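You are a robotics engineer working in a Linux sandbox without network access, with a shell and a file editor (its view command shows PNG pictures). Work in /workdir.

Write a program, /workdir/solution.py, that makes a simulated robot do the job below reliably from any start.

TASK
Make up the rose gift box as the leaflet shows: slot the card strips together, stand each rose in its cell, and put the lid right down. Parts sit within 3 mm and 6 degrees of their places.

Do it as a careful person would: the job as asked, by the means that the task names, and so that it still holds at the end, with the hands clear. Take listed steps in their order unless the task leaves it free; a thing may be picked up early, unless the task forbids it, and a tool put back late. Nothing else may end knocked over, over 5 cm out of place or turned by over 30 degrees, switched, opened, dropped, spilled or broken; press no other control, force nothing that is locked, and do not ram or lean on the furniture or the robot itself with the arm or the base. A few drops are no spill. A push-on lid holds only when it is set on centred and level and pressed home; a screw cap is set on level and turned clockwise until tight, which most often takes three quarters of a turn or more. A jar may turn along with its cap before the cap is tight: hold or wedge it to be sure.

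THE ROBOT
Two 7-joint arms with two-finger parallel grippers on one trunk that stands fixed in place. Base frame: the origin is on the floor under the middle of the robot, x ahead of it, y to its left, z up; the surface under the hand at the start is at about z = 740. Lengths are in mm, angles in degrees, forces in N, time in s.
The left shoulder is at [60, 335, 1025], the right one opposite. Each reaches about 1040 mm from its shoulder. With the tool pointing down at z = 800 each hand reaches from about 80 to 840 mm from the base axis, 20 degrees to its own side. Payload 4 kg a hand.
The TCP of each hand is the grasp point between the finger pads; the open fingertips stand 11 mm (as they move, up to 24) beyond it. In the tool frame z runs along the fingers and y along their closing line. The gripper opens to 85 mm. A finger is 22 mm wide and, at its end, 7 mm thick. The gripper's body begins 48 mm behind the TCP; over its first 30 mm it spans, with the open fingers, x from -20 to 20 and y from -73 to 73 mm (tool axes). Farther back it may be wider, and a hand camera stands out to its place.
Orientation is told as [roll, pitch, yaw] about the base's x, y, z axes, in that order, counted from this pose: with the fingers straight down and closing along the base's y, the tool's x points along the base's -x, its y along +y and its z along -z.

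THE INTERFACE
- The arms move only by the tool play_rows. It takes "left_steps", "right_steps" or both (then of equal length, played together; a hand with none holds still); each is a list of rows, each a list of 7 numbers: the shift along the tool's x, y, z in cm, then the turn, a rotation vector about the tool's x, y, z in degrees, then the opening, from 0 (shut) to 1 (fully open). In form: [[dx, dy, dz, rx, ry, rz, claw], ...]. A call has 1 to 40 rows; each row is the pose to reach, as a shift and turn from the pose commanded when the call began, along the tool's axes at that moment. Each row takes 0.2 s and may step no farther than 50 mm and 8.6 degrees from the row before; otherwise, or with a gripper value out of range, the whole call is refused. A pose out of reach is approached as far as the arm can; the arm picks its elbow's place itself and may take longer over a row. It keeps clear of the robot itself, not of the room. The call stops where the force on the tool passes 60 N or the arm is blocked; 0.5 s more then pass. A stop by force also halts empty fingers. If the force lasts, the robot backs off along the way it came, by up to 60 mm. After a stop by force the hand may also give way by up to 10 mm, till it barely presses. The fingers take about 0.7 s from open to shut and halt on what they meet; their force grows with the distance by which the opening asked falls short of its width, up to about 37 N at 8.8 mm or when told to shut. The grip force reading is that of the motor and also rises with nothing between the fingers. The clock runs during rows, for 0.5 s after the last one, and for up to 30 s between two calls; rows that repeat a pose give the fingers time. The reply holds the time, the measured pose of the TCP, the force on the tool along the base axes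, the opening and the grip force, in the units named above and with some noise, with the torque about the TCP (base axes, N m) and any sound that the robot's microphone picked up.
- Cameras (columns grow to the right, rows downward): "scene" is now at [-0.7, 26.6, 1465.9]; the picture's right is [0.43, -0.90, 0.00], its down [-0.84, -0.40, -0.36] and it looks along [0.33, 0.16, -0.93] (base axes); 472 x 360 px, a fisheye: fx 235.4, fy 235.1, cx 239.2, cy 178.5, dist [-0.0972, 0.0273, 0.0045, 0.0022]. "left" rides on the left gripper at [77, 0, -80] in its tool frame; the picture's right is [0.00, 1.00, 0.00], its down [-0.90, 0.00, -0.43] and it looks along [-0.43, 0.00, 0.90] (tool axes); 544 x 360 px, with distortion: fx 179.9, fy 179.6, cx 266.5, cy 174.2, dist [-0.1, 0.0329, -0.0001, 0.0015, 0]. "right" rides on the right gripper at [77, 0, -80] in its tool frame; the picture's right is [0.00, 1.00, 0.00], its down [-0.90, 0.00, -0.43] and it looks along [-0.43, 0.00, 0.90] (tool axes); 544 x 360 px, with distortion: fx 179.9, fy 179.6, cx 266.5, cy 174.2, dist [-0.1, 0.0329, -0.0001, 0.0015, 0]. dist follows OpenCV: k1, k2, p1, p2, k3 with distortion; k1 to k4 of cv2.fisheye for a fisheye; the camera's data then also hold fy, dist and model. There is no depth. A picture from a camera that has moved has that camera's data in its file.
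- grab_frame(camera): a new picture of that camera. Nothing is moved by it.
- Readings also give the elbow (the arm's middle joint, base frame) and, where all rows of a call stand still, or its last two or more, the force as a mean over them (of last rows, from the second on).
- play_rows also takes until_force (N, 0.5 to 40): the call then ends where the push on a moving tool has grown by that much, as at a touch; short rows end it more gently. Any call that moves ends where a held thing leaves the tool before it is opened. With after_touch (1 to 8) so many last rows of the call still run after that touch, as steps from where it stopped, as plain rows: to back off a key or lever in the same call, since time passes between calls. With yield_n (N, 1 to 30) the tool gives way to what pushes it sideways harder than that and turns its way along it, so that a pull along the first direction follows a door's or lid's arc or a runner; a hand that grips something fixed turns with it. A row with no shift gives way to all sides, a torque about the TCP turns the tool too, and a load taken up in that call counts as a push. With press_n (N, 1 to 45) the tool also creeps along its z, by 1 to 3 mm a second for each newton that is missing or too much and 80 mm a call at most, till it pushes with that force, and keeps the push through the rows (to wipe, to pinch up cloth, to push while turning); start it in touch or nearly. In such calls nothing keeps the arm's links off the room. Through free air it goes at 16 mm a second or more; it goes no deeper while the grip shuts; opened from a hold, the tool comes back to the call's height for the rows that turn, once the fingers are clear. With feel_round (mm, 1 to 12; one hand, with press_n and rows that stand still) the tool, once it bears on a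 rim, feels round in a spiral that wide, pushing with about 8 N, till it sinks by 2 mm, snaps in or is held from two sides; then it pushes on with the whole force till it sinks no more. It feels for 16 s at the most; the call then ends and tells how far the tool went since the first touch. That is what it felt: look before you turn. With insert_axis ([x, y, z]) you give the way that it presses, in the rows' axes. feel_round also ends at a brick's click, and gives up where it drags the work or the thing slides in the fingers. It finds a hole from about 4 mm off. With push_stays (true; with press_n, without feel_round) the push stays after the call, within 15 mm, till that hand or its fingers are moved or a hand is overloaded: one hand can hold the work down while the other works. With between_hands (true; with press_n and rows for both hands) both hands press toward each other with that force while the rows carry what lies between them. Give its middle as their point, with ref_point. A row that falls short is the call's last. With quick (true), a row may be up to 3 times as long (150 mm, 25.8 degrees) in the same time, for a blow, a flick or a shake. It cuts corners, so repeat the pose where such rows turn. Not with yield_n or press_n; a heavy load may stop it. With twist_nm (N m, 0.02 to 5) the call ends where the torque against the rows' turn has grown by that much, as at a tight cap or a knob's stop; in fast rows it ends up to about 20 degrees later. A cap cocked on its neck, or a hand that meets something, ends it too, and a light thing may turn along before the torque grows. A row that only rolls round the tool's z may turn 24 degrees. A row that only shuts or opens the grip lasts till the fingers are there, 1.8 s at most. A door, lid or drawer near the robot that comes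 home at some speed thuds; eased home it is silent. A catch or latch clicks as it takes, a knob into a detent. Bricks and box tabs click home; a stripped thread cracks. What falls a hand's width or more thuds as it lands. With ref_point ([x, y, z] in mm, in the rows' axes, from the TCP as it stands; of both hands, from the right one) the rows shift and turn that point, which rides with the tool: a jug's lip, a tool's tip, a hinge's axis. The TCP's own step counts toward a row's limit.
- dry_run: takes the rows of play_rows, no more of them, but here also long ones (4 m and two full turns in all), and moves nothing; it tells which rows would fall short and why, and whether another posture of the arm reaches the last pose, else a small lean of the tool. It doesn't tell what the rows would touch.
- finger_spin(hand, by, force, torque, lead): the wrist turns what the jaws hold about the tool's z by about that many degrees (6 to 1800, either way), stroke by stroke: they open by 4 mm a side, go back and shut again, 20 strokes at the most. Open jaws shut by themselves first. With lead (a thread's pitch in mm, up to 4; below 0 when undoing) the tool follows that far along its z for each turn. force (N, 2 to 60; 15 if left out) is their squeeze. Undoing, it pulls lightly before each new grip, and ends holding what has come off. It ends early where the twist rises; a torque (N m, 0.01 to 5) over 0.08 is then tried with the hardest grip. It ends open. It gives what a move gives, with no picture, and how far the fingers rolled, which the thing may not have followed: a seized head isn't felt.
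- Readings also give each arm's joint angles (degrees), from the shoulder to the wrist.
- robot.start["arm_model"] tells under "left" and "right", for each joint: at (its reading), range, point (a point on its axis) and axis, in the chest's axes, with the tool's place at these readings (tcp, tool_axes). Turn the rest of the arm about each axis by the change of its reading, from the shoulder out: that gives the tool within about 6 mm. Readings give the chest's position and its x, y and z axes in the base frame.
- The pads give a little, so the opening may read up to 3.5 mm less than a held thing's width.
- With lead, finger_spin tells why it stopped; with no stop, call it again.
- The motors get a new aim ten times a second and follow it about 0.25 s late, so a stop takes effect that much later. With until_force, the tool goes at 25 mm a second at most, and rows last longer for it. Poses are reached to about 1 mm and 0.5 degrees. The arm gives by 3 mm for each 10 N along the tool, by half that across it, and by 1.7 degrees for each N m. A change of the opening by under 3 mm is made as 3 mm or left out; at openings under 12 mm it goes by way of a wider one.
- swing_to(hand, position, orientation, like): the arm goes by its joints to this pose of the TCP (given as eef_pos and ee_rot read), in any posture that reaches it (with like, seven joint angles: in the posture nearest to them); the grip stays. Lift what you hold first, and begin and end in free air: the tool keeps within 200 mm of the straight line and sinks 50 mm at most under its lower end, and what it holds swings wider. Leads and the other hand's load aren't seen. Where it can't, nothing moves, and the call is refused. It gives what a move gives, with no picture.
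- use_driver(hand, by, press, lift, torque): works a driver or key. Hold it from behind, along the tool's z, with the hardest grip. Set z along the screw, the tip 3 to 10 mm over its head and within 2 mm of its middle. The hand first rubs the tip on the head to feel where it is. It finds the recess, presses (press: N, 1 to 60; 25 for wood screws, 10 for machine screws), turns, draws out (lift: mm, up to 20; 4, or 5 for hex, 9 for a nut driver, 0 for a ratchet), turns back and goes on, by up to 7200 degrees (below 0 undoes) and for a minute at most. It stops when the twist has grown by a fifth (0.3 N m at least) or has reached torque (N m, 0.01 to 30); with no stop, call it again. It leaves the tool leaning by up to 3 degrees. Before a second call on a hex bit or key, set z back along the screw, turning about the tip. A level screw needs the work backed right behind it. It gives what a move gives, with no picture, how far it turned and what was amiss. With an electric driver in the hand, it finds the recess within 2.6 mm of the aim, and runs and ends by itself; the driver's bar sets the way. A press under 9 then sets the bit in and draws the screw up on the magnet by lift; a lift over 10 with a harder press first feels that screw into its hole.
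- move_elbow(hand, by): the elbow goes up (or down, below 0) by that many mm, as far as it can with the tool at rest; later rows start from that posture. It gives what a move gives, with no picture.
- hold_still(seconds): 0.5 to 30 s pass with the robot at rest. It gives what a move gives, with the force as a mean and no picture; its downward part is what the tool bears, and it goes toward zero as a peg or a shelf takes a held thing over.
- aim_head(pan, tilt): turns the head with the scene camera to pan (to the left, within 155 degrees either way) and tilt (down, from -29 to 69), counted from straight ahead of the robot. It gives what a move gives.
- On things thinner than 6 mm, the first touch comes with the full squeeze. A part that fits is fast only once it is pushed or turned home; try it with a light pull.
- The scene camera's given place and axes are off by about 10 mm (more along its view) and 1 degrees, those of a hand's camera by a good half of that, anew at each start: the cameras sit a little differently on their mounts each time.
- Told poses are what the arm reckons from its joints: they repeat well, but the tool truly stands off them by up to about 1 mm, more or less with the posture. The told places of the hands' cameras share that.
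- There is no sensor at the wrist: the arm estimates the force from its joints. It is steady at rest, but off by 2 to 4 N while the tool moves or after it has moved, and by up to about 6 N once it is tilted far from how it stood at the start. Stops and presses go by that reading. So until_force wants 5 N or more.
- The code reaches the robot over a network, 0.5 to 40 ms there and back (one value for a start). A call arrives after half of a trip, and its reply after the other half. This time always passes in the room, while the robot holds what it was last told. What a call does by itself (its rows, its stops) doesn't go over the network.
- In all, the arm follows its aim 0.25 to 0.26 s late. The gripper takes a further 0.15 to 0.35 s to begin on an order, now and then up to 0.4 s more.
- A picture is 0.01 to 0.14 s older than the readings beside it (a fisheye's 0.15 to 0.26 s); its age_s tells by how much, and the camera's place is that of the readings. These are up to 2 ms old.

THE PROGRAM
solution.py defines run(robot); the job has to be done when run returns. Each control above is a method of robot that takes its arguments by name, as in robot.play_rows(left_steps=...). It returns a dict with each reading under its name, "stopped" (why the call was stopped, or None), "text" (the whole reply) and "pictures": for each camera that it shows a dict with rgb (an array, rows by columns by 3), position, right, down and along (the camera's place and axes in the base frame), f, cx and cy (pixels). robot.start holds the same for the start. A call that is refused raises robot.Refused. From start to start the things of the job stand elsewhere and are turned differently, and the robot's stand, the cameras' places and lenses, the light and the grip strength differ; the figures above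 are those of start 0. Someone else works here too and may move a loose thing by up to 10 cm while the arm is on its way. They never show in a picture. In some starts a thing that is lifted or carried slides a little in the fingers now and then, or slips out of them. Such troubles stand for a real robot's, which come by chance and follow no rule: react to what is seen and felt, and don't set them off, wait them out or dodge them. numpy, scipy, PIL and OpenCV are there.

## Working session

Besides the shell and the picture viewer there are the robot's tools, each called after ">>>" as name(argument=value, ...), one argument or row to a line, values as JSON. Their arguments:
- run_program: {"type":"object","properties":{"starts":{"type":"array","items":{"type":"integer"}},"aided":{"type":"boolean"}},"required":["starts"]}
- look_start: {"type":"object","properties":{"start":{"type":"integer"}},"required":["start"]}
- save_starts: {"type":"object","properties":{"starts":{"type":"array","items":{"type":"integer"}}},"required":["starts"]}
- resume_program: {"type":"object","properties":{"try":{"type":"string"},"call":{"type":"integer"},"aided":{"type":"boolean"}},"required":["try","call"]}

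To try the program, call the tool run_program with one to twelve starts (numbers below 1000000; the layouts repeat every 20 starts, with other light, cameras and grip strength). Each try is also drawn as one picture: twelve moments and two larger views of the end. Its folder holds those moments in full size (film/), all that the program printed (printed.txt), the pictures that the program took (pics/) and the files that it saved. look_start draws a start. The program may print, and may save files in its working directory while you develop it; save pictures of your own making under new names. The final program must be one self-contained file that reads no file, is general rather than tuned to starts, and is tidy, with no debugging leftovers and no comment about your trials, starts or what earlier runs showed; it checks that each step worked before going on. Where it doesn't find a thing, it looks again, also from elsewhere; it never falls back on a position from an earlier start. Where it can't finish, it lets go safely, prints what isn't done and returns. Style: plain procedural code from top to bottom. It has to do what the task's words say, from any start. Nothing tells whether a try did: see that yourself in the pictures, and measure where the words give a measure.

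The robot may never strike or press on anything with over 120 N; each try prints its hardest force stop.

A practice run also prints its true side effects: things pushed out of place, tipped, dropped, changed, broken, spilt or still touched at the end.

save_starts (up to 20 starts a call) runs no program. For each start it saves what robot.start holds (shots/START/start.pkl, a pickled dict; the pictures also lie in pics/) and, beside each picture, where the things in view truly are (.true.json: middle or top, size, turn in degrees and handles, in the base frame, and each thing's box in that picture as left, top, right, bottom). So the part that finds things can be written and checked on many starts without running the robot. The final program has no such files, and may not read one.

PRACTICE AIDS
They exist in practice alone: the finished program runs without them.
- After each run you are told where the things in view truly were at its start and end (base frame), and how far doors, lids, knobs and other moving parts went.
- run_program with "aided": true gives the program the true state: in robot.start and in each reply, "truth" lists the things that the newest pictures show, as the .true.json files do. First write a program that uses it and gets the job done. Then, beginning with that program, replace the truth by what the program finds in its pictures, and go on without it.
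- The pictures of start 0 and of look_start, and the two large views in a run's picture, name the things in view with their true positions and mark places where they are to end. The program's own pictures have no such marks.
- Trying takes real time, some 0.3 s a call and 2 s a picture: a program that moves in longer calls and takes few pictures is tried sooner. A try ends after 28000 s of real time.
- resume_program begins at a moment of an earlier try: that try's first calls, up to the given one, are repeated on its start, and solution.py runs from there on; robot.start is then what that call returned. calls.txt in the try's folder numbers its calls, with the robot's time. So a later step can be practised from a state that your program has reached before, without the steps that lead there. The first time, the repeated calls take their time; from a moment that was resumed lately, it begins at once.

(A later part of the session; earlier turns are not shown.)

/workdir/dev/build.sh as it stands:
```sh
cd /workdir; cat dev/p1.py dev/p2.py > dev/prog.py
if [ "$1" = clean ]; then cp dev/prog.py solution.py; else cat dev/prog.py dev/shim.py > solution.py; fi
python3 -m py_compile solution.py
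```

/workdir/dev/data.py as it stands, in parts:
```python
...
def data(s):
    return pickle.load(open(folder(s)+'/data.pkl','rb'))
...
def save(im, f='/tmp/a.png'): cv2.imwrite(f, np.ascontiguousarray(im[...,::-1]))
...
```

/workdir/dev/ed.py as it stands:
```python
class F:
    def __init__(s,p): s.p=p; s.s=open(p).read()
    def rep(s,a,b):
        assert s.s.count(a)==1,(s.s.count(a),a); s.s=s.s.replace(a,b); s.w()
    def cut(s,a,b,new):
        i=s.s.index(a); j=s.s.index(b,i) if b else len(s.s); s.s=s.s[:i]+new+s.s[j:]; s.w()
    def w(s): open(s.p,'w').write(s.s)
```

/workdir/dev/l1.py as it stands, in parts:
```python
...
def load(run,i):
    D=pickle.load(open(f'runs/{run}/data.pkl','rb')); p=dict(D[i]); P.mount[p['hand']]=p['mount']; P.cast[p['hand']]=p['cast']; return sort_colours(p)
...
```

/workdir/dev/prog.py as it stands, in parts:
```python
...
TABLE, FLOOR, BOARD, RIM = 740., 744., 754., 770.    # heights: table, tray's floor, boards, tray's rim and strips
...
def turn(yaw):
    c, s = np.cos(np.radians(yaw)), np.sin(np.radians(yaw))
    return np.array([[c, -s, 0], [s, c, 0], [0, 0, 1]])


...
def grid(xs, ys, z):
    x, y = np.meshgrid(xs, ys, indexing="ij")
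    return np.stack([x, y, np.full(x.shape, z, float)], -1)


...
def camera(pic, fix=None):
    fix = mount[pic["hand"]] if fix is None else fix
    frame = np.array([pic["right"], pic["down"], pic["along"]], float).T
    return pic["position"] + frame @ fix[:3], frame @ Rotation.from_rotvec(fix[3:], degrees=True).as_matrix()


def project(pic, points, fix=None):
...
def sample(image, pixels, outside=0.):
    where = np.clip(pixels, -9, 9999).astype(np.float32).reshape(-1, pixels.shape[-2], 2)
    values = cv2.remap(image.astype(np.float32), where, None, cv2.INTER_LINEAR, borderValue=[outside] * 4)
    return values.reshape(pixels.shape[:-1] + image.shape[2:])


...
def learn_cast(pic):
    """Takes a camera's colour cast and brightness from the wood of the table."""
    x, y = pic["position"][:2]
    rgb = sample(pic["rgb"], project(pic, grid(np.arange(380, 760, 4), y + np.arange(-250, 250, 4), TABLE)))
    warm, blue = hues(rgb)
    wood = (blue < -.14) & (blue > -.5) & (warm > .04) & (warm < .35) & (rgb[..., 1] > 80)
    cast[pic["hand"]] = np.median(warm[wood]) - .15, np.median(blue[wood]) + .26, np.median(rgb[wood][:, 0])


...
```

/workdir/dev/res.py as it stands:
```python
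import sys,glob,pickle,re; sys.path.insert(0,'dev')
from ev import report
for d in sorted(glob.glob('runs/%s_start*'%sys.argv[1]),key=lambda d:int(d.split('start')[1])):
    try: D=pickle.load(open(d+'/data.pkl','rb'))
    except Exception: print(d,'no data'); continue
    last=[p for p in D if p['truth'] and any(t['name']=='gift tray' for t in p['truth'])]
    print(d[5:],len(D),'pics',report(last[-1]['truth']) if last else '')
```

>>> run_program(
  starts=[20,21,22,23,24,25,26,27,28,29],
  aided=true,
)

```text
start 20: the program ran to its end; ended at 694 s after 450 calls; force stops 0; side effects: none; picture: runs/027_start20/film.png
truly, at the start (base frame, mm): gift tray middle [587.0, 78.0, 755.0], turned 54.0 degrees; long card strip middle [529.0, 382.0, 757.0], turned -98.0 degrees; short card strip middle [489.0, 388.0, 757.0], turned -98.0 degrees; short card strip middle [450.0, 393.0, 757.0], turned -98.0 degrees; rolled rose middle [684.0, -165.0, 774.0], turned -16.0 degrees; rolled rose middle [508.0, -145.0, 774.0], turned -88.0 degrees; rolled rose middle [602.0, -189.0, 774.0], turned -179.0 degrees; rolled rose middle [499.0, -309.0, 774.0], turned 21.0 degrees; rolled rose middle [601.0, -278.0, 774.0], turned -122.0 degrees; rolled rose middle [530.0, -210.0, 774.0], turned -90.0 degrees; clear lid middle [688.0, 295.0, 786.0], turned 105.0 degrees; card strip board middle [559.0, 378.0, 747.0], turned -98.0 degrees; gift rose board middle [580.0, -210.0, 747.0], turned -90.0 degrees
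truly, at the end (base frame, mm): gift tray middle [587.0, 79.0, 755.0], turned 54.0 degrees; long card strip middle [587.0, 78.0, 757.0], turned -126.0 degrees; short card strip middle [571.0, 57.0, 757.0], turned -36.0 degrees; short card strip middle [602.0, 99.0, 757.0], turned -36.0 degrees; rolled rose middle [535.0, 52.0, 764.0], turned 17.0 degrees; rolled rose middle [608.0, 63.0, 764.0], turned -60.0 degrees; rolled rose middle [578.0, 21.0, 764.0], turned -147.0 degrees; rolled rose middle [596.0, 136.0, 764.0], turned -119.0 degrees; rolled rose middle [566.0, 94.0, 764.0], turned -80.0 degrees; rolled rose middle [639.0, 106.0, 764.0], turned -70.0 degrees; clear lid middle [588.0, 78.0, 779.0], turned 54.0 degrees; card strip board middle [558.0, 378.0, 747.0], turned -98.0 degrees; satin petal box middle [460.0, -605.0, 755.0], turned -91.0 degrees; gift rose board middle [580.0, -210.0, 747.0], turned -90.0 degrees; hair clip box middle [560.0, -605.0, 756.0], turned -90.0 degrees; shipping label middle [665.0, -650.0, 815.0], turned -90.0 degrees
The gift box is made up.

start 21: the program ran to its end; ended at 851 s after 529 calls; force stops 0; side effects: none; picture: runs/027_start21/film.png
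truly, at the start (base frame, mm): gift tray middle [648.0, 108.0, 755.0], turned 61.0 degrees; long card strip middle [566.0, 391.0, 757.0], turned -94.0 degrees; short card strip middle [527.0, 394.0, 757.0], turned -94.0 degrees; short card strip middle [487.0, 396.0, 757.0], turned -94.0 degrees; rolled rose middle [830.0, -67.0, 763.0], turned -62.0 degrees; rolled rose middle [586.0, -77.0, 774.0], turned 54.0 degrees; rolled rose middle [666.0, -180.0, 774.0], turned -88.0 degrees; rolled rose middle [553.0, -297.0, 774.0], turned 21.0 degrees; rolled rose middle [664.0, -363.0, 760.0], turned 110.0 degrees; rolled rose middle [581.0, -206.0, 774.0], turned -53.0 degrees; clear lid middle [710.0, 358.0, 789.0], turned 16.0 degrees; gift rose board middle [616.0, -182.0, 747.0], turned -88.0 degrees; card strip board middle [596.0, 389.0, 747.0], turned -94.0 degrees
truly, at the end (base frame, mm): gift tray middle [648.0, 108.0, 755.0], turned 61.0 degrees; long card strip middle [648.0, 108.0, 757.0], turned -119.0 degrees; short card strip middle [635.0, 85.0, 757.0], turned -29.0 degrees; short card strip middle [661.0, 130.0, 757.0], turned -29.0 degrees; rolled rose middle [696.0, 142.0, 764.0], turned -3.0 degrees; rolled rose middle [671.0, 95.0, 764.0], turned 69.0 degrees; rolled rose middle [646.0, 50.0, 764.0], turned -46.0 degrees; rolled rose middle [650.0, 166.0, 764.0], turned 58.0 degrees; rolled rose middle [624.0, 121.0, 764.0], turned 179.0 degrees; rolled rose middle [600.0, 75.0, 764.0], turned -10.0 degrees; clear lid middle [648.0, 108.0, 779.0], turned -119.0 degrees; card strip board middle [595.0, 389.0, 747.0], turned -94.0 degrees; satin petal box middle [510.0, -605.0, 755.0], turned -91.0 degrees; gift rose board middle [616.0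, -182.0, 747.0], turned -88.0 degrees; hair clip box middle [610.0, -605.0, 756.0], turned -90.0 degrees
The gift box is made up.

start 22: the program ran to its end; ended at 792 s after 514 calls; force stops 0; side effects: none; picture: runs/027_start22/film.png
truly, at the start (base frame, mm): gift tray middle [570.0, 1.0, 755.0], turned -176.0 degrees; long card strip middle [478.0, 252.0, 757.0], turned -90.0 degrees; short card strip middle [438.0, 252.0, 757.0], turned -90.0 degrees; short card strip middle [398.0, 252.0, 757.0], turned -90.0 degrees; rolled rose middle [632.0, -140.0, 760.0], turned 99.0 degrees; rolled rose middle [530.0, -245.0, 774.0], turned -7.0 degrees; rolled rose middle [551.0, -339.0, 774.0], turned -13.0 degrees; rolled rose middle [442.0, -477.0, 760.0], turned -58.0 degrees; rolled rose middle [646.0, -449.0, 760.0], turned 55.0 degrees; rolled rose middle [477.0, -301.0, 774.0], turned -103.0 degrees; clear lid middle [654.0, 191.0, 785.0], turned 97.0 degrees; gift rose board middle [525.0, -312.0, 747.0], turned -103.0 degrees; card strip board middle [508.0, 252.0, 747.0], turned -90.0 degrees
truly, at the end (base frame, mm): gift tray middle [570.0, 0.0, 755.0], turned -176.0 degrees; long card strip middle [570.0, 0.0, 757.0], turned -176.0 degrees; short card strip middle [544.0, -2.0, 757.0], turned -86.0 degrees; short card strip middle [596.0, 1.0, 757.0], turned -86.0 degrees; rolled rose middle [624.0, -22.0, 764.0], turned -151.0 degrees; rolled rose middle [568.0, 26.0, 764.0], turned -18.0 degrees; rolled rose middle [620.0, 30.0, 764.0], turned -15.0 degrees; rolled rose middle [519.0, -30.0, 764.0], turned -41.0 degrees; rolled rose middle [572.0, -26.0, 764.0], turned 94.0 degrees; rolled rose middle [516.0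, 22.0, 764.0], turned -109.0 degrees; clear lid middle [570.0, 0.0, 779.0], turned 4.0 degrees; gift rose board middle [525.0, -312.0, 747.0], turned -103.0 degrees; card strip board middle [507.0, 252.0, 747.0], turned -90.0 degrees; satin petal box middle [410.0, -705.0, 755.0], turned -91.0 degrees; hair clip box middle [510.0, -705.0, 756.0], turned -90.0 degrees
The gift box is made up.

start 23: the program ran to its end; ended at 940 s after 611 calls; force stops 0; side effects: none; picture: runs/027_start23/film.png
truly, at the start (base frame, mm): gift tray middle [611.0, 81.0, 755.0], turned 120.0 degrees; long card strip middle [490.0, 382.0, 757.0], turned -69.0 degrees; short card strip middle [452.0, 368.0, 757.0], turned -69.0 degrees; short card strip middle [415.0, 354.0, 757.0], turned -69.0 degrees; rolled rose middle [703.0, -161.0, 760.0], turned 128.0 degrees; rolled rose middle [523.0, -139.0, 774.0], turned 128.0 degrees; rolled rose middle [561.0, -223.0, 774.0], turned 5.0 degrees; rolled rose middle [499.0, -426.0, 760.0], turned 105.0 degrees; rolled rose middle [685.0, -287.0, 761.0], turned 159.0 degrees; rolled rose middle [493.0, -229.0, 774.0], turned -97.0 degrees; clear lid middle [645.0, 300.0, 784.0], turned 21.0 degrees; gift rose board middle [543.0, -236.0, 747.0], turned -97.0 degrees; card strip board middle [518.0, 393.0, 747.0], turned -69.0 degrees
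truly, at the end (base frame, mm): gift tray middle [612.0, 82.0, 755.0], turned 119.0 degrees; long card strip middle [612.0, 82.0, 757.0], turned -61.0 degrees; short card strip middle [624.0, 59.0, 757.0], turned -151.0 degrees; short card strip middle [599.0, 105.0, 757.0], turned -151.0 degrees; rolled rose middle [613.0, 23.0, 764.0], turned -15.0 degrees; rolled rose middle [635.0, 95.0, 764.0], turned -151.0 degrees; rolled rose middle [660.0, 48.0, 764.0], turned 96.0 degrees; rolled rose middle [564.0, 114.0, 764.0], turned -83.0 degrees; rolled rose middle [590.0, 69.0, 764.0], turned -91.0 degrees; rolled rose middle [610.0, 140.0, 764.0], turned 18.0 degrees; clear lid middle [612.0, 82.0, 779.0], turned -61.0 degrees; card strip board middle [518.0, 393.0, 747.0], turned -69.0 degrees; gift rose board middle [543.0, -236.0, 747.0], turned -97.0 degrees; satin petal box middle [410.0, -605.0, 755.0], turned -91.0 degrees; hair clip box middle [510.0, -605.0, 756.0], turned -90.0 degrees; shipping label middle [615.0, -650.0, 815.0], turned -90.0 degrees
Trouble with card strip 2: it has slipped out of the hand
Trouble with rose 6 (red): it has slipped out of the hand
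The gift box is made up.

start 24: the program ran to its end; ended at 1059 s after 632 calls; force stops 0; side effects: none; picture: runs/027_start24/film.png
truly, at the start (base frame, mm): gift tray middle [663.0, 151.0, 755.0], turned -58.0 degrees; long card strip middle [545.0, 446.0, 757.0], turned -109.0 degrees; short card strip middle [507.0, 459.0, 757.0], turned -109.0 degrees; short card strip middle [469.0, 472.0, 757.0], turned -109.0 degrees; rolled rose middle [740.0, -76.0, 760.0], turned 70.0 degrees; rolled rose middle [602.0, 4.0, 760.0], turned 175.0 degrees; rolled rose middle [620.0, -130.0, 774.0], turned -92.0 degrees; rolled rose middle [565.0, -317.0, 760.0], turned -48.0 degrees; rolled rose middle [769.0, -176.0, 760.0], turned 61.0 degrees; rolled rose middle [521.0, -127.0, 774.0], turned -92.0 degrees; clear lid middle [714.0, 432.0, 785.0], turned -96.0 degrees; gift rose board middle [570.0, -128.0, 747.0], turned -92.0 degrees; card strip board middle [574.0, 436.0, 747.0], turned -109.0 degrees
truly, at the end (base frame, mm): gift tray middle [663.0, 151.0, 755.0], turned -58.0 degrees; long card strip middle [663.0, 152.0, 757.0], turned -58.0 degrees; short card strip middle [649.0, 174.0, 757.0], turned -147.0 degrees; short card strip middle [677.0, 130.0, 757.0], turned -147.0 degrees; rolled rose middle [670.0, 93.0, 764.0], turned -142.0 degrees; rolled rose middle [685.0, 166.0, 764.0], turned -109.0 degrees; rolled rose middle [713.0, 122.0, 764.0], turned -12.0 degrees; rolled rose middle [613.0, 182.0, 764.0], turned 36.0 degrees; rolled rose middle [641.0, 138.0, 764.0], turned -55.0 degrees; rolled rose middle [657.0, 211.0, 764.0], turned -36.0 degrees; clear lid middle [663.0, 152.0, 779.0], turned -57.0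 degrees; satin petal box middle [460.0, -555.0, 755.0], turned -91.0 degrees; card strip board middle [573.0, 437.0, 747.0], turned -109.0 degrees; hair clip box middle [560.0, -555.0, 756.0], turned -90.0 degrees; shipping label middle [665.0, -600.0, 815.0], turned -90.0 degrees; gift rose board middle [571.0, -128.0, 747.0], turned -92.0 degrees
Trouble with rose 1 (red): it doesn't show from close by
The gift box is made up.

start 25: the program ran to its end; ended at 817 s after 545 calls; force stops 0; side effects: none; picture: runs/027_start25/film.png
truly, at the start (base frame, mm): gift tray middle [485.0, -56.0, 755.0], turned -179.0 degrees; long card strip middle [375.0, 234.0, 757.0], turned -82.0 degrees; short card strip middle [335.0, 228.0, 757.0], turned -82.0 degrees; short card strip middle [295.0, 222.0, 757.0], turned -82.0 degrees; rolled rose middle [463.0, -134.0, 761.0], turned 158.0 degrees; rolled rose middle [347.0, -147.0, 760.0], turned -69.0 degrees; rolled rose middle [483.0, -355.0, 774.0], turned 110.0 degrees; rolled rose middle [374.0, -412.0, 774.0], turned 52.0 degrees; rolled rose middle [560.0, -448.0, 760.0], turned -172.0 degrees; rolled rose middle [390.0, -333.0, 774.0], turned -83.0 degrees; clear lid middle [534.0, 208.0, 789.0], turned 160.0 degrees; gift rose board middle [440.0, -327.0, 747.0], turned -83.0 degrees; gift box leaflet middle [758.0, -41.0, 873.0], turned -91.0 degrees; card strip board middle [404.0, 238.0, 747.0], turned -82.0 degrees; shipping label middle [515.0, -750.0, 815.0], turned -90.0 degrees; hair clip box middle [410.0, -705.0, 756.0], turned -90.0 degrees
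truly, at the end (base frame, mm): gift tray middle [486.0, -56.0, 755.0], turned -179.0 degrees; long card strip middle [487.0, -57.0, 757.0], turned -179.0 degrees; short card strip middle [513.0, -55.0, 757.0], turned -89.0 degrees; short card strip middle [461.0, -57.0, 757.0], turned -89.0 degrees; rolled rose middle [540.0, -81.0, 764.0], turned 158.0 degrees; rolled rose middle [487.0, -83.0, 764.0], turned 1.0 degrees; rolled rose middle [434.0, -85.0, 764.0], turned 96.0 degrees; rolled rose middle [538.0, -29.0, 764.0], turned 62.0 degrees; rolled rose middle [486.0, -30.0, 764.0], turned 136.0 degrees; rolled rose middle [434.0, -31.0, 764.0], turned -88.0 degrees; clear lid middle [487.0, -56.0, 779.0], turned 1.0 degrees; gift rose board middle [440.0, -327.0, 747.0], turned -83.0 degrees; card strip board middle [404.0, 238.0, 747.0], turned -82.0 degrees; hair clip box middle [410.0, -705.0, 756.0], turned -90.0 degrees; satin petal box middle [310.0, -705.0, 755.0], turned -91.0 degrees; shipping label middle [515.0, -750.0, 815.0], turned -90.0 degrees
Trouble with rose 4 (pink): it has slipped out of the hand
The gift box is made up.

start 26: the program ran to its end; ended at 705 s after 459 calls; force stops 0; side effects: none; picture: runs/027_start26/film.png
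truly, at the start (base frame, mm): gift tray middle [472.0, 60.0, 755.0], turned -116.0 degrees; long card strip middle [391.0, 334.0, 757.0], turned -80.0 degrees; short card strip middle [352.0, 328.0, 757.0], turned -80.0 degrees; short card strip middle [312.0, 321.0, 757.0], turned -80.0 degrees; rolled rose middle [528.0, -153.0, 774.0], turned -127.0 degrees; rolled rose middle [379.0, -171.0, 774.0], turned 39.0 degrees; rolled rose middle [469.0, -286.0, 774.0], turned 76.0 degrees; rolled rose middle [340.0, -432.0, 760.0], turned -45.0 degrees; rolled rose middle [523.0, -423.0, 760.0], turned -143.0 degrees; rolled rose middle [378.0, -239.0, 774.0], turned -107.0 degrees; clear lid middle [521.0, 376.0, 789.0], turned 67.0 degrees; gift rose board middle [405.0, -250.0, 747.0], turned -89.0 degrees; card strip board middle [421.0, 339.0, 747.0], turned -80.0 degrees; gift box leaflet middle [757.0, 9.0, 873.0], turned -86.0 degrees
truly, at the end (base frame, mm): gift tray middle [473.0, 60.0, 755.0], turned -116.0 degrees; long card strip middle [473.0, 60.0, 757.0], turned -115.0 degrees; short card strip middle [484.0, 83.0, 757.0], turned -25.0 degrees; short card strip middle [462.0, 36.0, 757.0], turned -26.0 degrees; rolled rose middle [520.0, 96.0, 764.0], turned -90.0 degrees; rolled rose middle [496.0, 47.0, 764.0], turned 71.0 degrees; rolled rose middle [472.0, 118.0, 764.0], turned 130.0 degrees; rolled rose middle [474.0, 1.0, 764.0], turned 19.0 degrees; rolled rose middle [450.0, 71.0, 764.0], turned -72.0 degrees; rolled rose middle [428.0, 23.0, 764.0], turned -67.0 degrees; clear lid middle [474.0, 60.0, 779.0], turned 64.0 degrees; card strip board middle [421.0, 339.0, 747.0], turned -80.0 degrees; gift rose board middle [405.0, -250.0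, 747.0], turned -89.0 degrees; hair clip box middle [410.0, -655.0, 756.0], turned -90.0 degrees; satin petal box middle [310.0, -655.0, 755.0], turned -91.0 degrees; shipping label middle [515.0, -700.0, 815.0], turned -90.0 degrees
The gift box is made up.

start 27: the program ran to its end; ended at 827 s after 501 calls; force stops 0; side effects: none; picture: runs/027_start27/film.png
truly, at the start (base frame, mm): gift tray middle [607.0, 109.0, 755.0], turned 101.0 degrees; long card strip middle [522.0, 369.0, 757.0], turned -88.0 degrees; short card strip middle [482.0, 367.0, 757.0], turned -88.0 degrees; short card strip middle [442.0, 366.0, 757.0], turned -88.0 degrees; rolled rose middle [593.0, -77.0, 761.0], turned -70.0 degrees; rolled rose middle [489.0, -148.0, 774.0], turned 150.0 degrees; rolled rose middle [619.0, -254.0, 774.0], turned -61.0 degrees; rolled rose middle [487.0, -358.0, 760.0], turned -78.0 degrees; rolled rose middle [687.0, -313.0, 774.0], turned 72.0 degrees; rolled rose middle [568.0, -186.0, 774.0], turned 176.0 degrees; clear lid middle [697.0, 331.0, 786.0], turned -65.0 degrees; card strip board middle [552.0, 370.0, 747.0], turned -88.0 degrees; gift rose board middle [580.0, -210.0, 747.0], turned -90.0 degrees
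truly, at the end (base frame, mm): gift tray middle [608.0, 109.0, 755.0], turned 101.0 degrees; long card strip middle [608.0, 110.0, 757.0], turned -79.0 degrees; short card strip middle [612.0, 85.0, 757.0], turned 11.0 degrees; short card strip middle [603.0, 136.0, 757.0], turned 11.0 degrees; rolled rose middle [623.0, 165.0, 764.0], turned -105.0 degrees; rolled rose middle [582.0, 104.0, 764.0], turned -143.0 degrees; rolled rose middle [571.0, 156.0, 764.0], turned -77.0 degrees; rolled rose middle [642.0, 64.0, 764.0], turned 74.0 degrees; rolled rose middle [633.0, 114.0, 764.0], turned 64.0 degrees; rolled rose middle [592.0, 53.0, 764.0], turned -104.0 degrees; clear lid middle [608.0, 110.0, 779.0], turned -79.0 degrees; card strip board middle [552.0, 370.0, 747.0], turned -88.0 degrees; satin petal box middle [460.0, -605.0, 755.0], turned -91.0 degrees; gift rose board middle [580.0, -210.0, 747.0], turned -90.0 degrees; hair clip box middle [560.0, -605.0, 756.0], turned -90.0 degrees; shipping label middle [665.0, -650.0, 815.0], turned -90.0 degrees
The gift box is made up.

start 28: the program ran to its end; ended at 656 s after 432 calls; force stops 0; side effects: none; picture: runs/027_start28/film.png
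truly, at the start (base frame, mm): gift tray middle [555.0, 12.0, 755.0], turned -168.0 degrees; long card strip middle [438.0, 293.0, 757.0], turned -105.0 degrees; short card strip middle [399.0, 303.0, 757.0], turned -105.0 degrees; short card strip middle [361.0, 314.0, 757.0], turned -105.0 degrees; rolled rose middle [633.0, -222.0, 761.0], turned 82.0 degrees; rolled rose middle [437.0, -165.0, 774.0], turned -93.0 degrees; rolled rose middle [531.0, -224.0, 774.0], turned -106.0 degrees; rolled rose middle [398.0, -427.0, 760.0], turned -177.0 degrees; rolled rose middle [565.0, -317.0, 774.0], turned -156.0 degrees; rolled rose middle [433.0, -241.0, 774.0], turned -93.0 degrees; clear lid middle [604.0, 309.0, 788.0], turned 10.0 degrees; card strip board middle [467.0, 285.0, 747.0], turned -105.0 degrees; gift rose board middle [483.0, -244.0, 747.0], turned -93.0 degrees
truly, at the end (base frame, mm): gift tray middle [555.0, 10.0, 755.0], turned -169.0 degrees; long card strip middle [554.0, 10.0, 757.0], turned -169.0 degrees; short card strip middle [580.0, 16.0, 757.0], turned -79.0 degrees; short card strip middle [529.0, 5.0, 757.0], turned -79.0 degrees; rolled rose middle [611.0, -6.0, 764.0], turned 135.0 degrees; rolled rose middle [560.0, -16.0, 764.0], turned -111.0 degrees; rolled rose middle [508.0, -26.0, 764.0], turned -113.0 degrees; rolled rose middle [601.0, 47.0, 764.0], turned -155.0 degrees; rolled rose middle [549.0, 36.0, 764.0], turned -152.0 degrees; rolled rose middle [498.0, 27.0, 764.0], turned -101.0 degrees; clear lid middle [554.0, 10.0, 779.0], turned -169.0 degrees; card strip board middle [465.0, 285.0, 747.0], turned -105.0 degrees; gift rose board middle [483.0, -244.0, 747.0], turned -93.0 degrees; satin petal box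 middle [360.0, -655.0, 755.0], turned -91.0 degrees; hair clip box middle [460.0, -655.0, 756.0], turned -90.0 degrees; shipping label middle [565.0, -700.0, 815.0], turned -90.0 degrees
The gift box is made up.

start 29: the program ran to its end; ended at 668 s after 416 calls; force stops 0; side effects: none; picture: runs/027_start29/film.png
truly, at the start (base frame, mm): gift tray middle [635.0, -11.0, 755.0], turned -81.0 degrees; long card strip middle [587.0, 281.0, 757.0], turned -85.0 degrees; short card strip middle [548.0, 277.0, 757.0], turned -85.0 degrees; short card strip middle [508.0, 273.0, 757.0], turned -85.0 degrees; rolled rose middle [641.0, -227.0, 774.0], turned -2.0 degrees; rolled rose middle [543.0, -186.0, 760.0], turned -72.0 degrees; rolled rose middle [675.0, -309.0, 774.0], turned -85.0 degrees; rolled rose middle [589.0, -412.0, 774.0], turned 13.0 degrees; rolled rose middle [682.0, -385.0, 774.0], turned -85.0 degrees; rolled rose middle [576.0, -318.0, 774.0], turned -85.0 degrees; clear lid middle [688.0, 358.0, 789.0], turned 123.0 degrees; gift rose board middle [626.0, -313.0, 747.0], turned -85.0 degrees; card strip board middle [617.0, 283.0, 747.0], turned -85.0 degrees
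truly, at the end (base frame, mm): gift tray middle [635.0, -11.0, 755.0], turned -81.0 degrees; long card strip middle [635.0, -12.0, 757.0], turned -81.0 degrees; short card strip middle [639.0, -38.0, 757.0], turned -171.0 degrees; short card strip middle [631.0, 14.0, 757.0], turned -171.0 degrees; rolled rose middle [617.0, -67.0, 764.0], turned 80.0 degrees; rolled rose middle [660.0, -8.0, 764.0], turned 6.0 degrees; rolled rose middle [601.0, 36.0, 764.0], turned -4.0 degrees; rolled rose middle [668.0, -59.0, 764.0], turned 116.0 degrees; rolled rose middle [609.0, -15.0, 764.0], turned 12.0 degrees; rolled rose middle [652.0, 45.0, 764.0], turned 8.0 degrees; clear lid middle [636.0, -11.0, 779.0], turned 99.0 degrees; gift rose board middle [626.0, -313.0, 747.0], turned -85.0 degrees; card strip board middle [617.0, 283.0, 747.0], turned -85.0 degrees; satin petal box middle [510.0, -705.0, 755.0], turned -91.0 degrees
The gift box is made up.
```

```bash
cd /workdir && python3 dev/res.py 027 && cat dev/ev.py
```

```text
027_start20 118 pics tray [587.0, 79.0, 755.0] y54.0 S(-0.8,-0.6 z757 y0 t0) S(-27.2,0.0 z757 y90 t0) S(25.0,-0.4 z757 y90 t0) R(0.1,-0.1 z764 t0) R(-0.6,-0.1 z764 t0) R(0.3,-0.6 z764 t0) R(-1.1,-0.0 z764 t0) R(-0.2,-0.4 z764 t0) R(-0.1,0.1 z764 t0) L(-0.2,-1.4 z779 y0 t0)
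027_start21 128 pics tray [648.0, 108.0, 755.0] y61.0 S(0.0,0.0 z757 y0 t0) S(-26.4,0.2 z757 y90 t0) S(25.5,-0.7 z757 y90 t0) R(0.5,0.8 z764 t0) R(-0.2,-0.2 z764 t0) R(0.8,-0.1 z764 t0) R(-0.8,0.1 z764 t0) R(-0.3,1.0 z764 t0) R(0.4,-0.3 z764 t0) L(0.0,0.0 z779 y0 t0)
027_start22 128 pics tray [570.0, 0.0, 755.0] y-176.0 S(0.0,0.0 z757 y0 t0) S(26.1,0.2 z757 y90 t0) S(-26.0,0.8 z757 y90 t0) R(0.2,-0.5 z764 t0) R(0.2,0.2 z764 t0) R(0.5,-0.2 z764 t0) R(0.5,0.1 z764 t0) R(-0.2,-0.2 z764 t0) R(-0.2,0.5 z764 t0) L(0.0,0.0 z779 y0 t0)
027_start23 155 pics tray [612.0, 82.0, 755.0] y119.0 S(0.0,0.0 z757 y0 t0) S(-25.9,0.7 z757 y90 t0) S(26.4,0.2 z757 y90 t0) R(0.4,1.5 z764 t0) R(0.2,-0.2 z764 t0) R(-0.5,0.8 z764 t0) R(-1.2,0.2 z764 t0) R(-0.7,-0.7 z764 t0) R(-0.8,-0.1 z764 t0) L(0.0,0.0 z779 y0 t0)
027_start24 145 pics tray [663.0, 151.0, 755.0] y-58.0 S(-0.8,0.5 z757 y0 t0) S(-26.9,0.3 z757 y91 t0) S(25.2,0.7 z757 y91 t0) R(0.4,1.5 z764 t0) R(-1.1,0.4 z764 t0) R(-1.4,0.8 z764 t0) R(-0.3,0.3 z764 t0) R(-0.6,0.7 z764 t0) R(-1.6,0.5 z764 t0) L(-0.8,0.5 z779 y1 t0)
027_start25 135 pics tray [486.0, -56.0, 755.0] y-179.0 S(-1.0,1.0 z757 y0 t0) S(-27.0,-0.5 z757 y90 t0) S(25.0,0.6 z757 y90 t0) R(-1.1,-0.3 z764 t0) R(-0.5,0.8 z764 t0) R(-0.0,1.8 z764 t0) R(0.0,0.2 z764 t0) R(-0.5,0.3 z764 t0) R(-0.9,0.3 z764 t0) L(-1.0,0.0 z779 y0 t0)
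027_start26 120 pics tray [473.0, 60.0, 755.0] y-116.0 S(0.0,0.0 z757 y1 t0) S(-25.5,-0.2 z757 y91 t0) S(26.4,0.6 z757 y90 t0) R(-0.5,0.2 z764 t0) R(1.6,0.1 z764 t0) R(0.8,-0.1 z764 t0) R(0.1,0.5 z764 t0) R(0.2,0.8 z764 t0) R(0.5,2.0 z764 t0) L(-0.4,0.9 z779 y0 t0)
027_start27 124 pics tray [608.0, 109.0, 755.0] y101.0 S(1.0,-0.2 z757 y0 t0) S(-24.3,0.7 z757 y90 t0) S(27.5,-0.2 z757 y90 t0) R(-0.4,0.8 z764 t0) R(0.1,0.2 z764 t0) R(0.7,1.1 z764 t0) R(1.8,1.5 z764 t0) R(0.1,0.8 z764 t0) R(0.6,0.1 z764 t0) L(1.0,-0.2 z779 y0 t0)
027_start28 116 pics tray [555.0, 10.0, 755.0] y-169.0 S(1.0,-0.2 z757 y0 t0) S(-25.7,-1.1 z757 y90 t0) S(26.5,-0.1 z757 y90 t0) R(0.6,0.1 z764 t0) R(0.1,0.2 z764 t0) R(0.5,0.1 z764 t0) R(0.3,-1.3 z764 t0) R(0.9,-0.4 z764 t0) R(0.2,-1.3 z764 t0) L(1.0,-0.2 z779 y0 t0)
027_start29 114 pics tray [635.0, -11.0, 755.0] y-81.0 S(1.0,-0.2 z757 y0 t0) S(27.3,-0.3 z757 y90 t0) S(-25.3,-0.0 z757 y90 t0) R(-0.0,-0.3 z764 t0) R(0.9,-1.1 z764 t0) R(0.8,0.0 z764 t0) R(0.1,-1.2 z764 t0) R(-0.1,-0.1 z764 t0) R(-0.2,-0.7 z764 t0) L(0.2,1.0 z779 y0 t0)
"""Evaluate a state (truth list): offsets of parts from their places."""
import numpy as np, pickle, sys
def turn(y):
    c,s=np.cos(np.radians(y)),np.sin(np.radians(y)); return np.array([[c,-s],[s,c]])
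def report(truth, tray=None):
    t=[x for x in truth if x['name']=='gift tray']
    if not t: return 'no tray'
    t=t[0]; c=np.array(t['centre'][:2]); yaw=t['yaw']
    out=['tray %s y%s'%(t['centre'],yaw)]
    for x in truth:
        p=(np.array(x['centre'][:2])-c)@turn(yaw); z=x['centre'][2]
        if np.abs(p).max()>100: continue
        if x['name']=='rolled rose':
            q=np.array([np.round(p[0]/52.5)*52.5,np.sign(p[1])*26.25]); out.append('R(%.1f,%.1f z%d t%d)'%(*(p-q),z,x['tilt']))
        elif 'strip' in x['name'] and 'board' not in x['name']:
            out.append('S(%.1f,%.1f z%d y%d t%d)'%(*p,z,(x['yaw']-yaw)%180,x['tilt']))
        elif 'lid' in x['name']: out.append('L(%.1f,%.1f z%d y%d t%d)'%(*p,z,(x['yaw']-yaw+90)%180-90,x['tilt']))
    return ' '.join(out)
if __name__=='__main__':
    D=pickle.load(open(sys.argv[1]+'/data.pkl','rb'))
    for i in map(int,sys.argv[2:]): print(i, report(D[i]['truth']))
```

View /workdir/runs/027_start23/film.png

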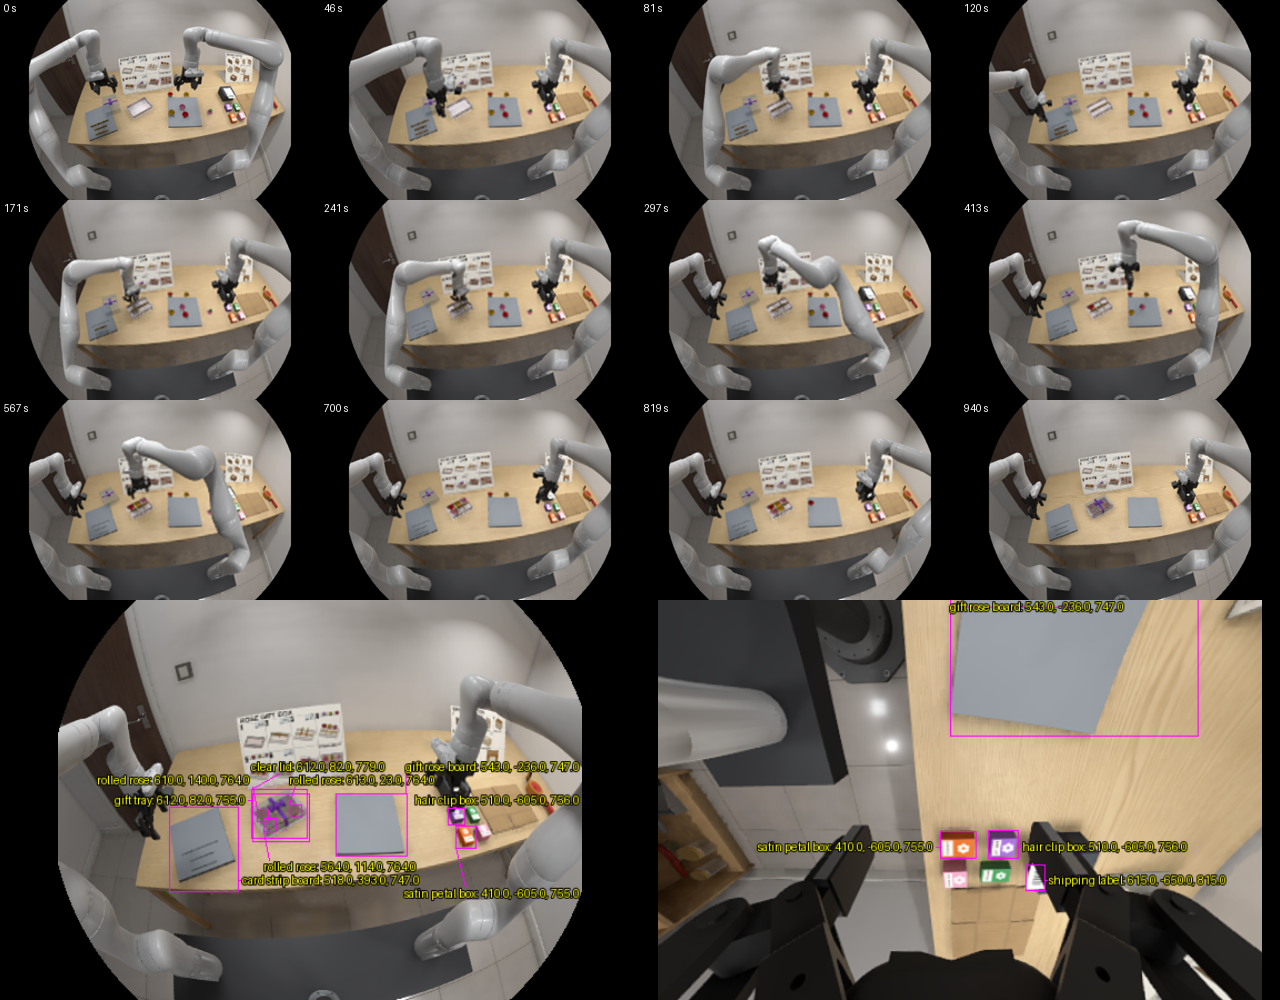

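```bash
cd /workdir && ls shots | head -50 | tr '\n' ' '; ls shots/0 shots/0/pics; ls dev | tr '\n' ' '; python3 - <<'E'
import json,glob
f=glob.glob('shots/0/**/*scene*.true.json',recursive=True)[0]
d=json.load(open(f)); 
print(type(d)); 
L=d if isinstance(d,list) else d.get('things',d)
for t in L[:14]: print(json.dumps(t)[:230])
E
```

```text
0 1 10 11 12 13 14 15 16 17 18 19 2 3 4 5 6 7 8 9 shots/0:
pics
start.pkl

shots/0/pics:
000_left.json
000_left.png
000_left.true.json
000_right.json
000_right.png
000_right.true.json
000_scene.json
000_scene.png
000_scene.true.json
build.sh c1.py c2.py c3.py c4.py c5.py c6.py c7.py c8.py c9.py data.py e1.py ed.py ev.py eye.py fix.pkl g.py g2.py hl.sh ib.sh inj.py k.py l1.py l2.py l3.py lib0.py mont.py motion.py old_p1.txt old_p2.txt p1.py p2.py prog.py prog_022.py r1.py r2.py res.py s1.py sec.sh shim.py slides.py slips.py t1.py truth.json v0.py x1.py x2.py x3.py x4.py x5.py x6.py xb.sh xlib.py yaws.py <class 'dict'>
{"name": "gift tray", "centre": [587.0, 79.0, 755.0], "size": [174.0, 122.0, 30.0], "yaw": 54.0, "tilt": 0, "foot_top_z": [740.0, 770.0], "box": [264, 96, 314, 142]}
{"name": "long card strip", "centre": [529.0, 383.0, 757.0], "size": [155.0, 2.0, 26.0], "yaw": -98.0, "tilt": 0, "foot_top_z": [744.0, 770.0], "box": [198, 89, 230, 109]}
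{"name": "short card strip", "centre": [489.0, 388.0, 757.0], "size": [102.0, 2.0, 26.0], "yaw": -98.0, "tilt": 0, "foot_top_z": [744.0, 770.0], "box": [198, 99, 220, 113]}
{"name": "short card strip", "centre": [450.0, 393.0, 757.0], "size": [102.0, 2.0, 26.0], "yaw": -98.0, "tilt": 0, "foot_top_z": [744.0, 770.0], "box": [192, 105, 213, 119]}
{"name": "rolled rose", "centre": [684.0, -165.0, 774.0], "size": [41.0, 41.0, 40.0], "yaw": -16.0, "tilt": 0, "foot_top_z": [754.0, 794.0], "box": [344, 117, 355, 129]}
{"name": "rolled rose", "centre": [508.0, -145.0, 774.0], "size": [41.0, 41.0, 40.0], "yaw": -88.0, "tilt": 0, "foot_top_z": [754.0, 794.0], "box": [332, 148, 343, 160]}
{"name": "rolled rose", "centre": [602.0, -189.0, 774.0], "size": [41.0, 41.0, 40.0], "yaw": -179.0, "tilt": 0, "foot_top_z": [754.0, 794.0], "box": [346, 134, 357, 146]}
{"name": "rolled rose", "centre": [499.0, -309.0, 774.0], "size": [41.0, 41.0, 40.0], "yaw": 21.0, "tilt": 0, "foot_top_z": [754.0, 794.0], "box": [366, 168, 377, 180]}
{"name": "rolled rose", "centre": [601.0, -278.0, 774.0], "size": [41.0, 41.0, 40.0], "yaw": -122.0, "tilt": 0, "foot_top_z": [754.0, 794.0], "box": [364, 144, 375, 156]}
{"name": "rolled rose", "centre": [530.0, -210.0, 774.0], "size": [41.0, 41.0, 40.0], "yaw": -90.0, "tilt": 0, "foot_top_z": [754.0, 794.0], "box": [347, 151, 358, 163]}
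{"name": "clear lid", "centre": [687.0, 295.0, 786.0], "size": [170.0, 118.0, 70.0], "yaw": 105.0, "tilt": 6, "foot_top_z": [740.0, 832.0], "box": [227, 65, 273, 95]}
{"name": "card strip board", "centre": [559.0, 379.0, 747.0], "size": [230.0, 260.0, 14.0], "yaw": -98.0, "tilt": 0, "foot_top_z": [740.0, 754.0], "box": [177, 70, 260, 132]}
{"name": "gift rose board", "centre": [580.0, -210.0, 747.0], "size": [230.0, 260.0, 14.0], "yaw": -90.0, "tilt": 0, "foot_top_z": [740.0, 754.0], "box": [317, 114, 379, 190]}
```

```bash
cd /workdir && cat > dev/leaf.py <<'E'
import sys,glob,pickle; sys.path.insert(0,'dev')
import numpy as np, cv2, prog
from PIL import Image
tiles=[]
for d in sorted(glob.glob('runs/%s_start*'%sys.argv[1])):
    D=pickle.load(open(d+'/data.pkl','rb'))
    lf=[t for p in D for t in p['truth'] or [] if 'leaflet' in t['name']]
    if not lf: continue
    lf=lf[0]; c=np.array(lf['centre']); yaw=lf['yaw']+90
    R=prog.turn(yaw); up=R@np.array([.59,0,.81]); right=R@np.array([0,-1,0])
    u,v=np.meshgrid(np.arange(-215,215,.7),np.arange(165,-165,-.7))
    P=c+u[...,None]*right+v[...,None]*up
    best=None
    for p in D:
        px=prog.project(p,P[::20,::20],p['mount'])
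        ins=((px>0)&(px<[544,300])).all(-1).mean()
        o,f=prog.camera(p,p['mount'])
        if ((P[::20,::20]-o)@f[:,2]).min()<60: continue
        area=abs(cv2.contourArea(px[[0,0,-1,-1],[0,-1,-1,0]].astype(np.float32)))
        s=area*ins**6
        if best is None or s>best[0]: best=(s,p)
    p=best[1]
    tiles.append(prog.sample(p['rgb'],prog.project(p,P,p['mount'])).astype(np.uint8)[::1,::1])
tiles=[cv2.resize(t,(430,330)) for t in tiles]
while len(tiles)%4: tiles.append(tiles[0]*0)
Image.fromarray(np.vstack([np.hstack(tiles[i:i+4]) for i in range(0,len(tiles),4)])).save('/tmp/leaf.png')
E
python3 dev/leaf.py 027
```

```text
(no output)
```

View /tmp/leaf.png

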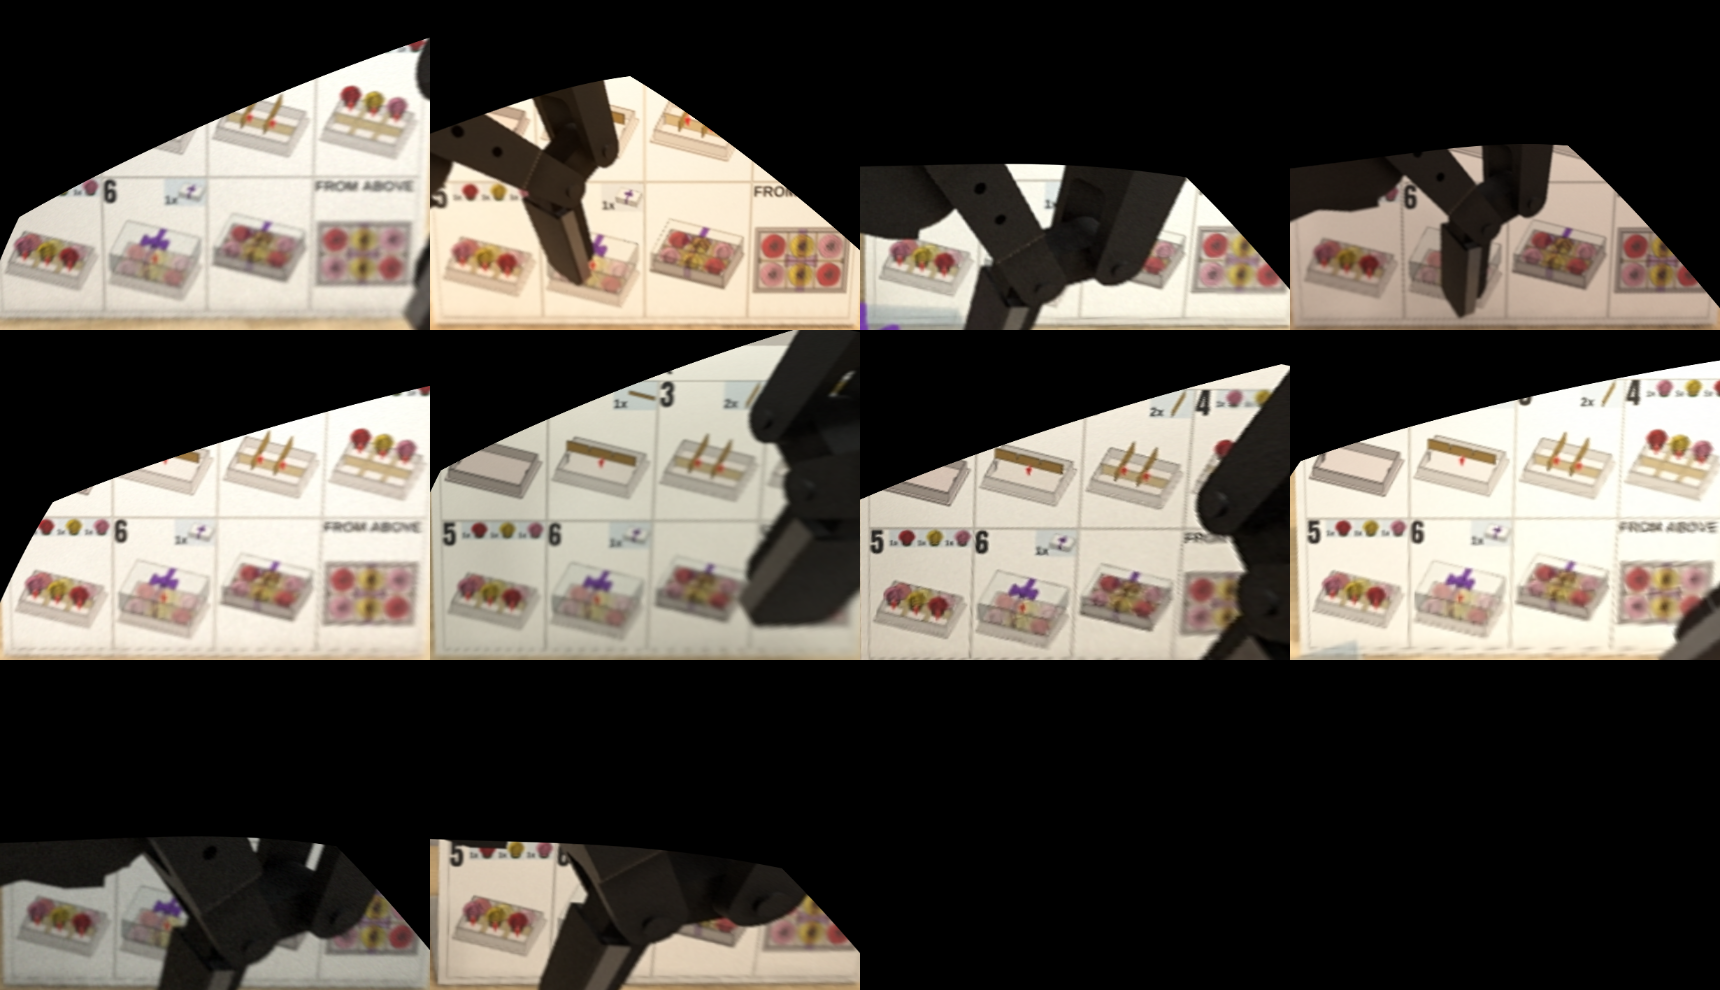

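```bash
cd /workdir && python3 - <<'E'
import sys; sys.path.insert(0,'dev')
from ed import F
f=F('dev/p1.py')
f.rep('''    x, y = pic["position"][:2]
    rgb = sample(pic["rgb"], project(pic, grid(np.arange(380, 760, 4), y + np.arange(-250, 250, 4), TABLE)))
''','''    points = grid(np.arange(380, 760, 4), pic["position"][1] + np.arange(-250, 250, 4), TABLE)
    rgb = sample(pic["rgb"], project(pic, points))
''')
E
sh dev/build.sh clean; cp dev/prog.py dev/prog_028.py; grep -n "open(\|truth\|dbg\|pickle" solution.py; wc solution.py
```

```text
 1404  8916 65397 solution.py
```

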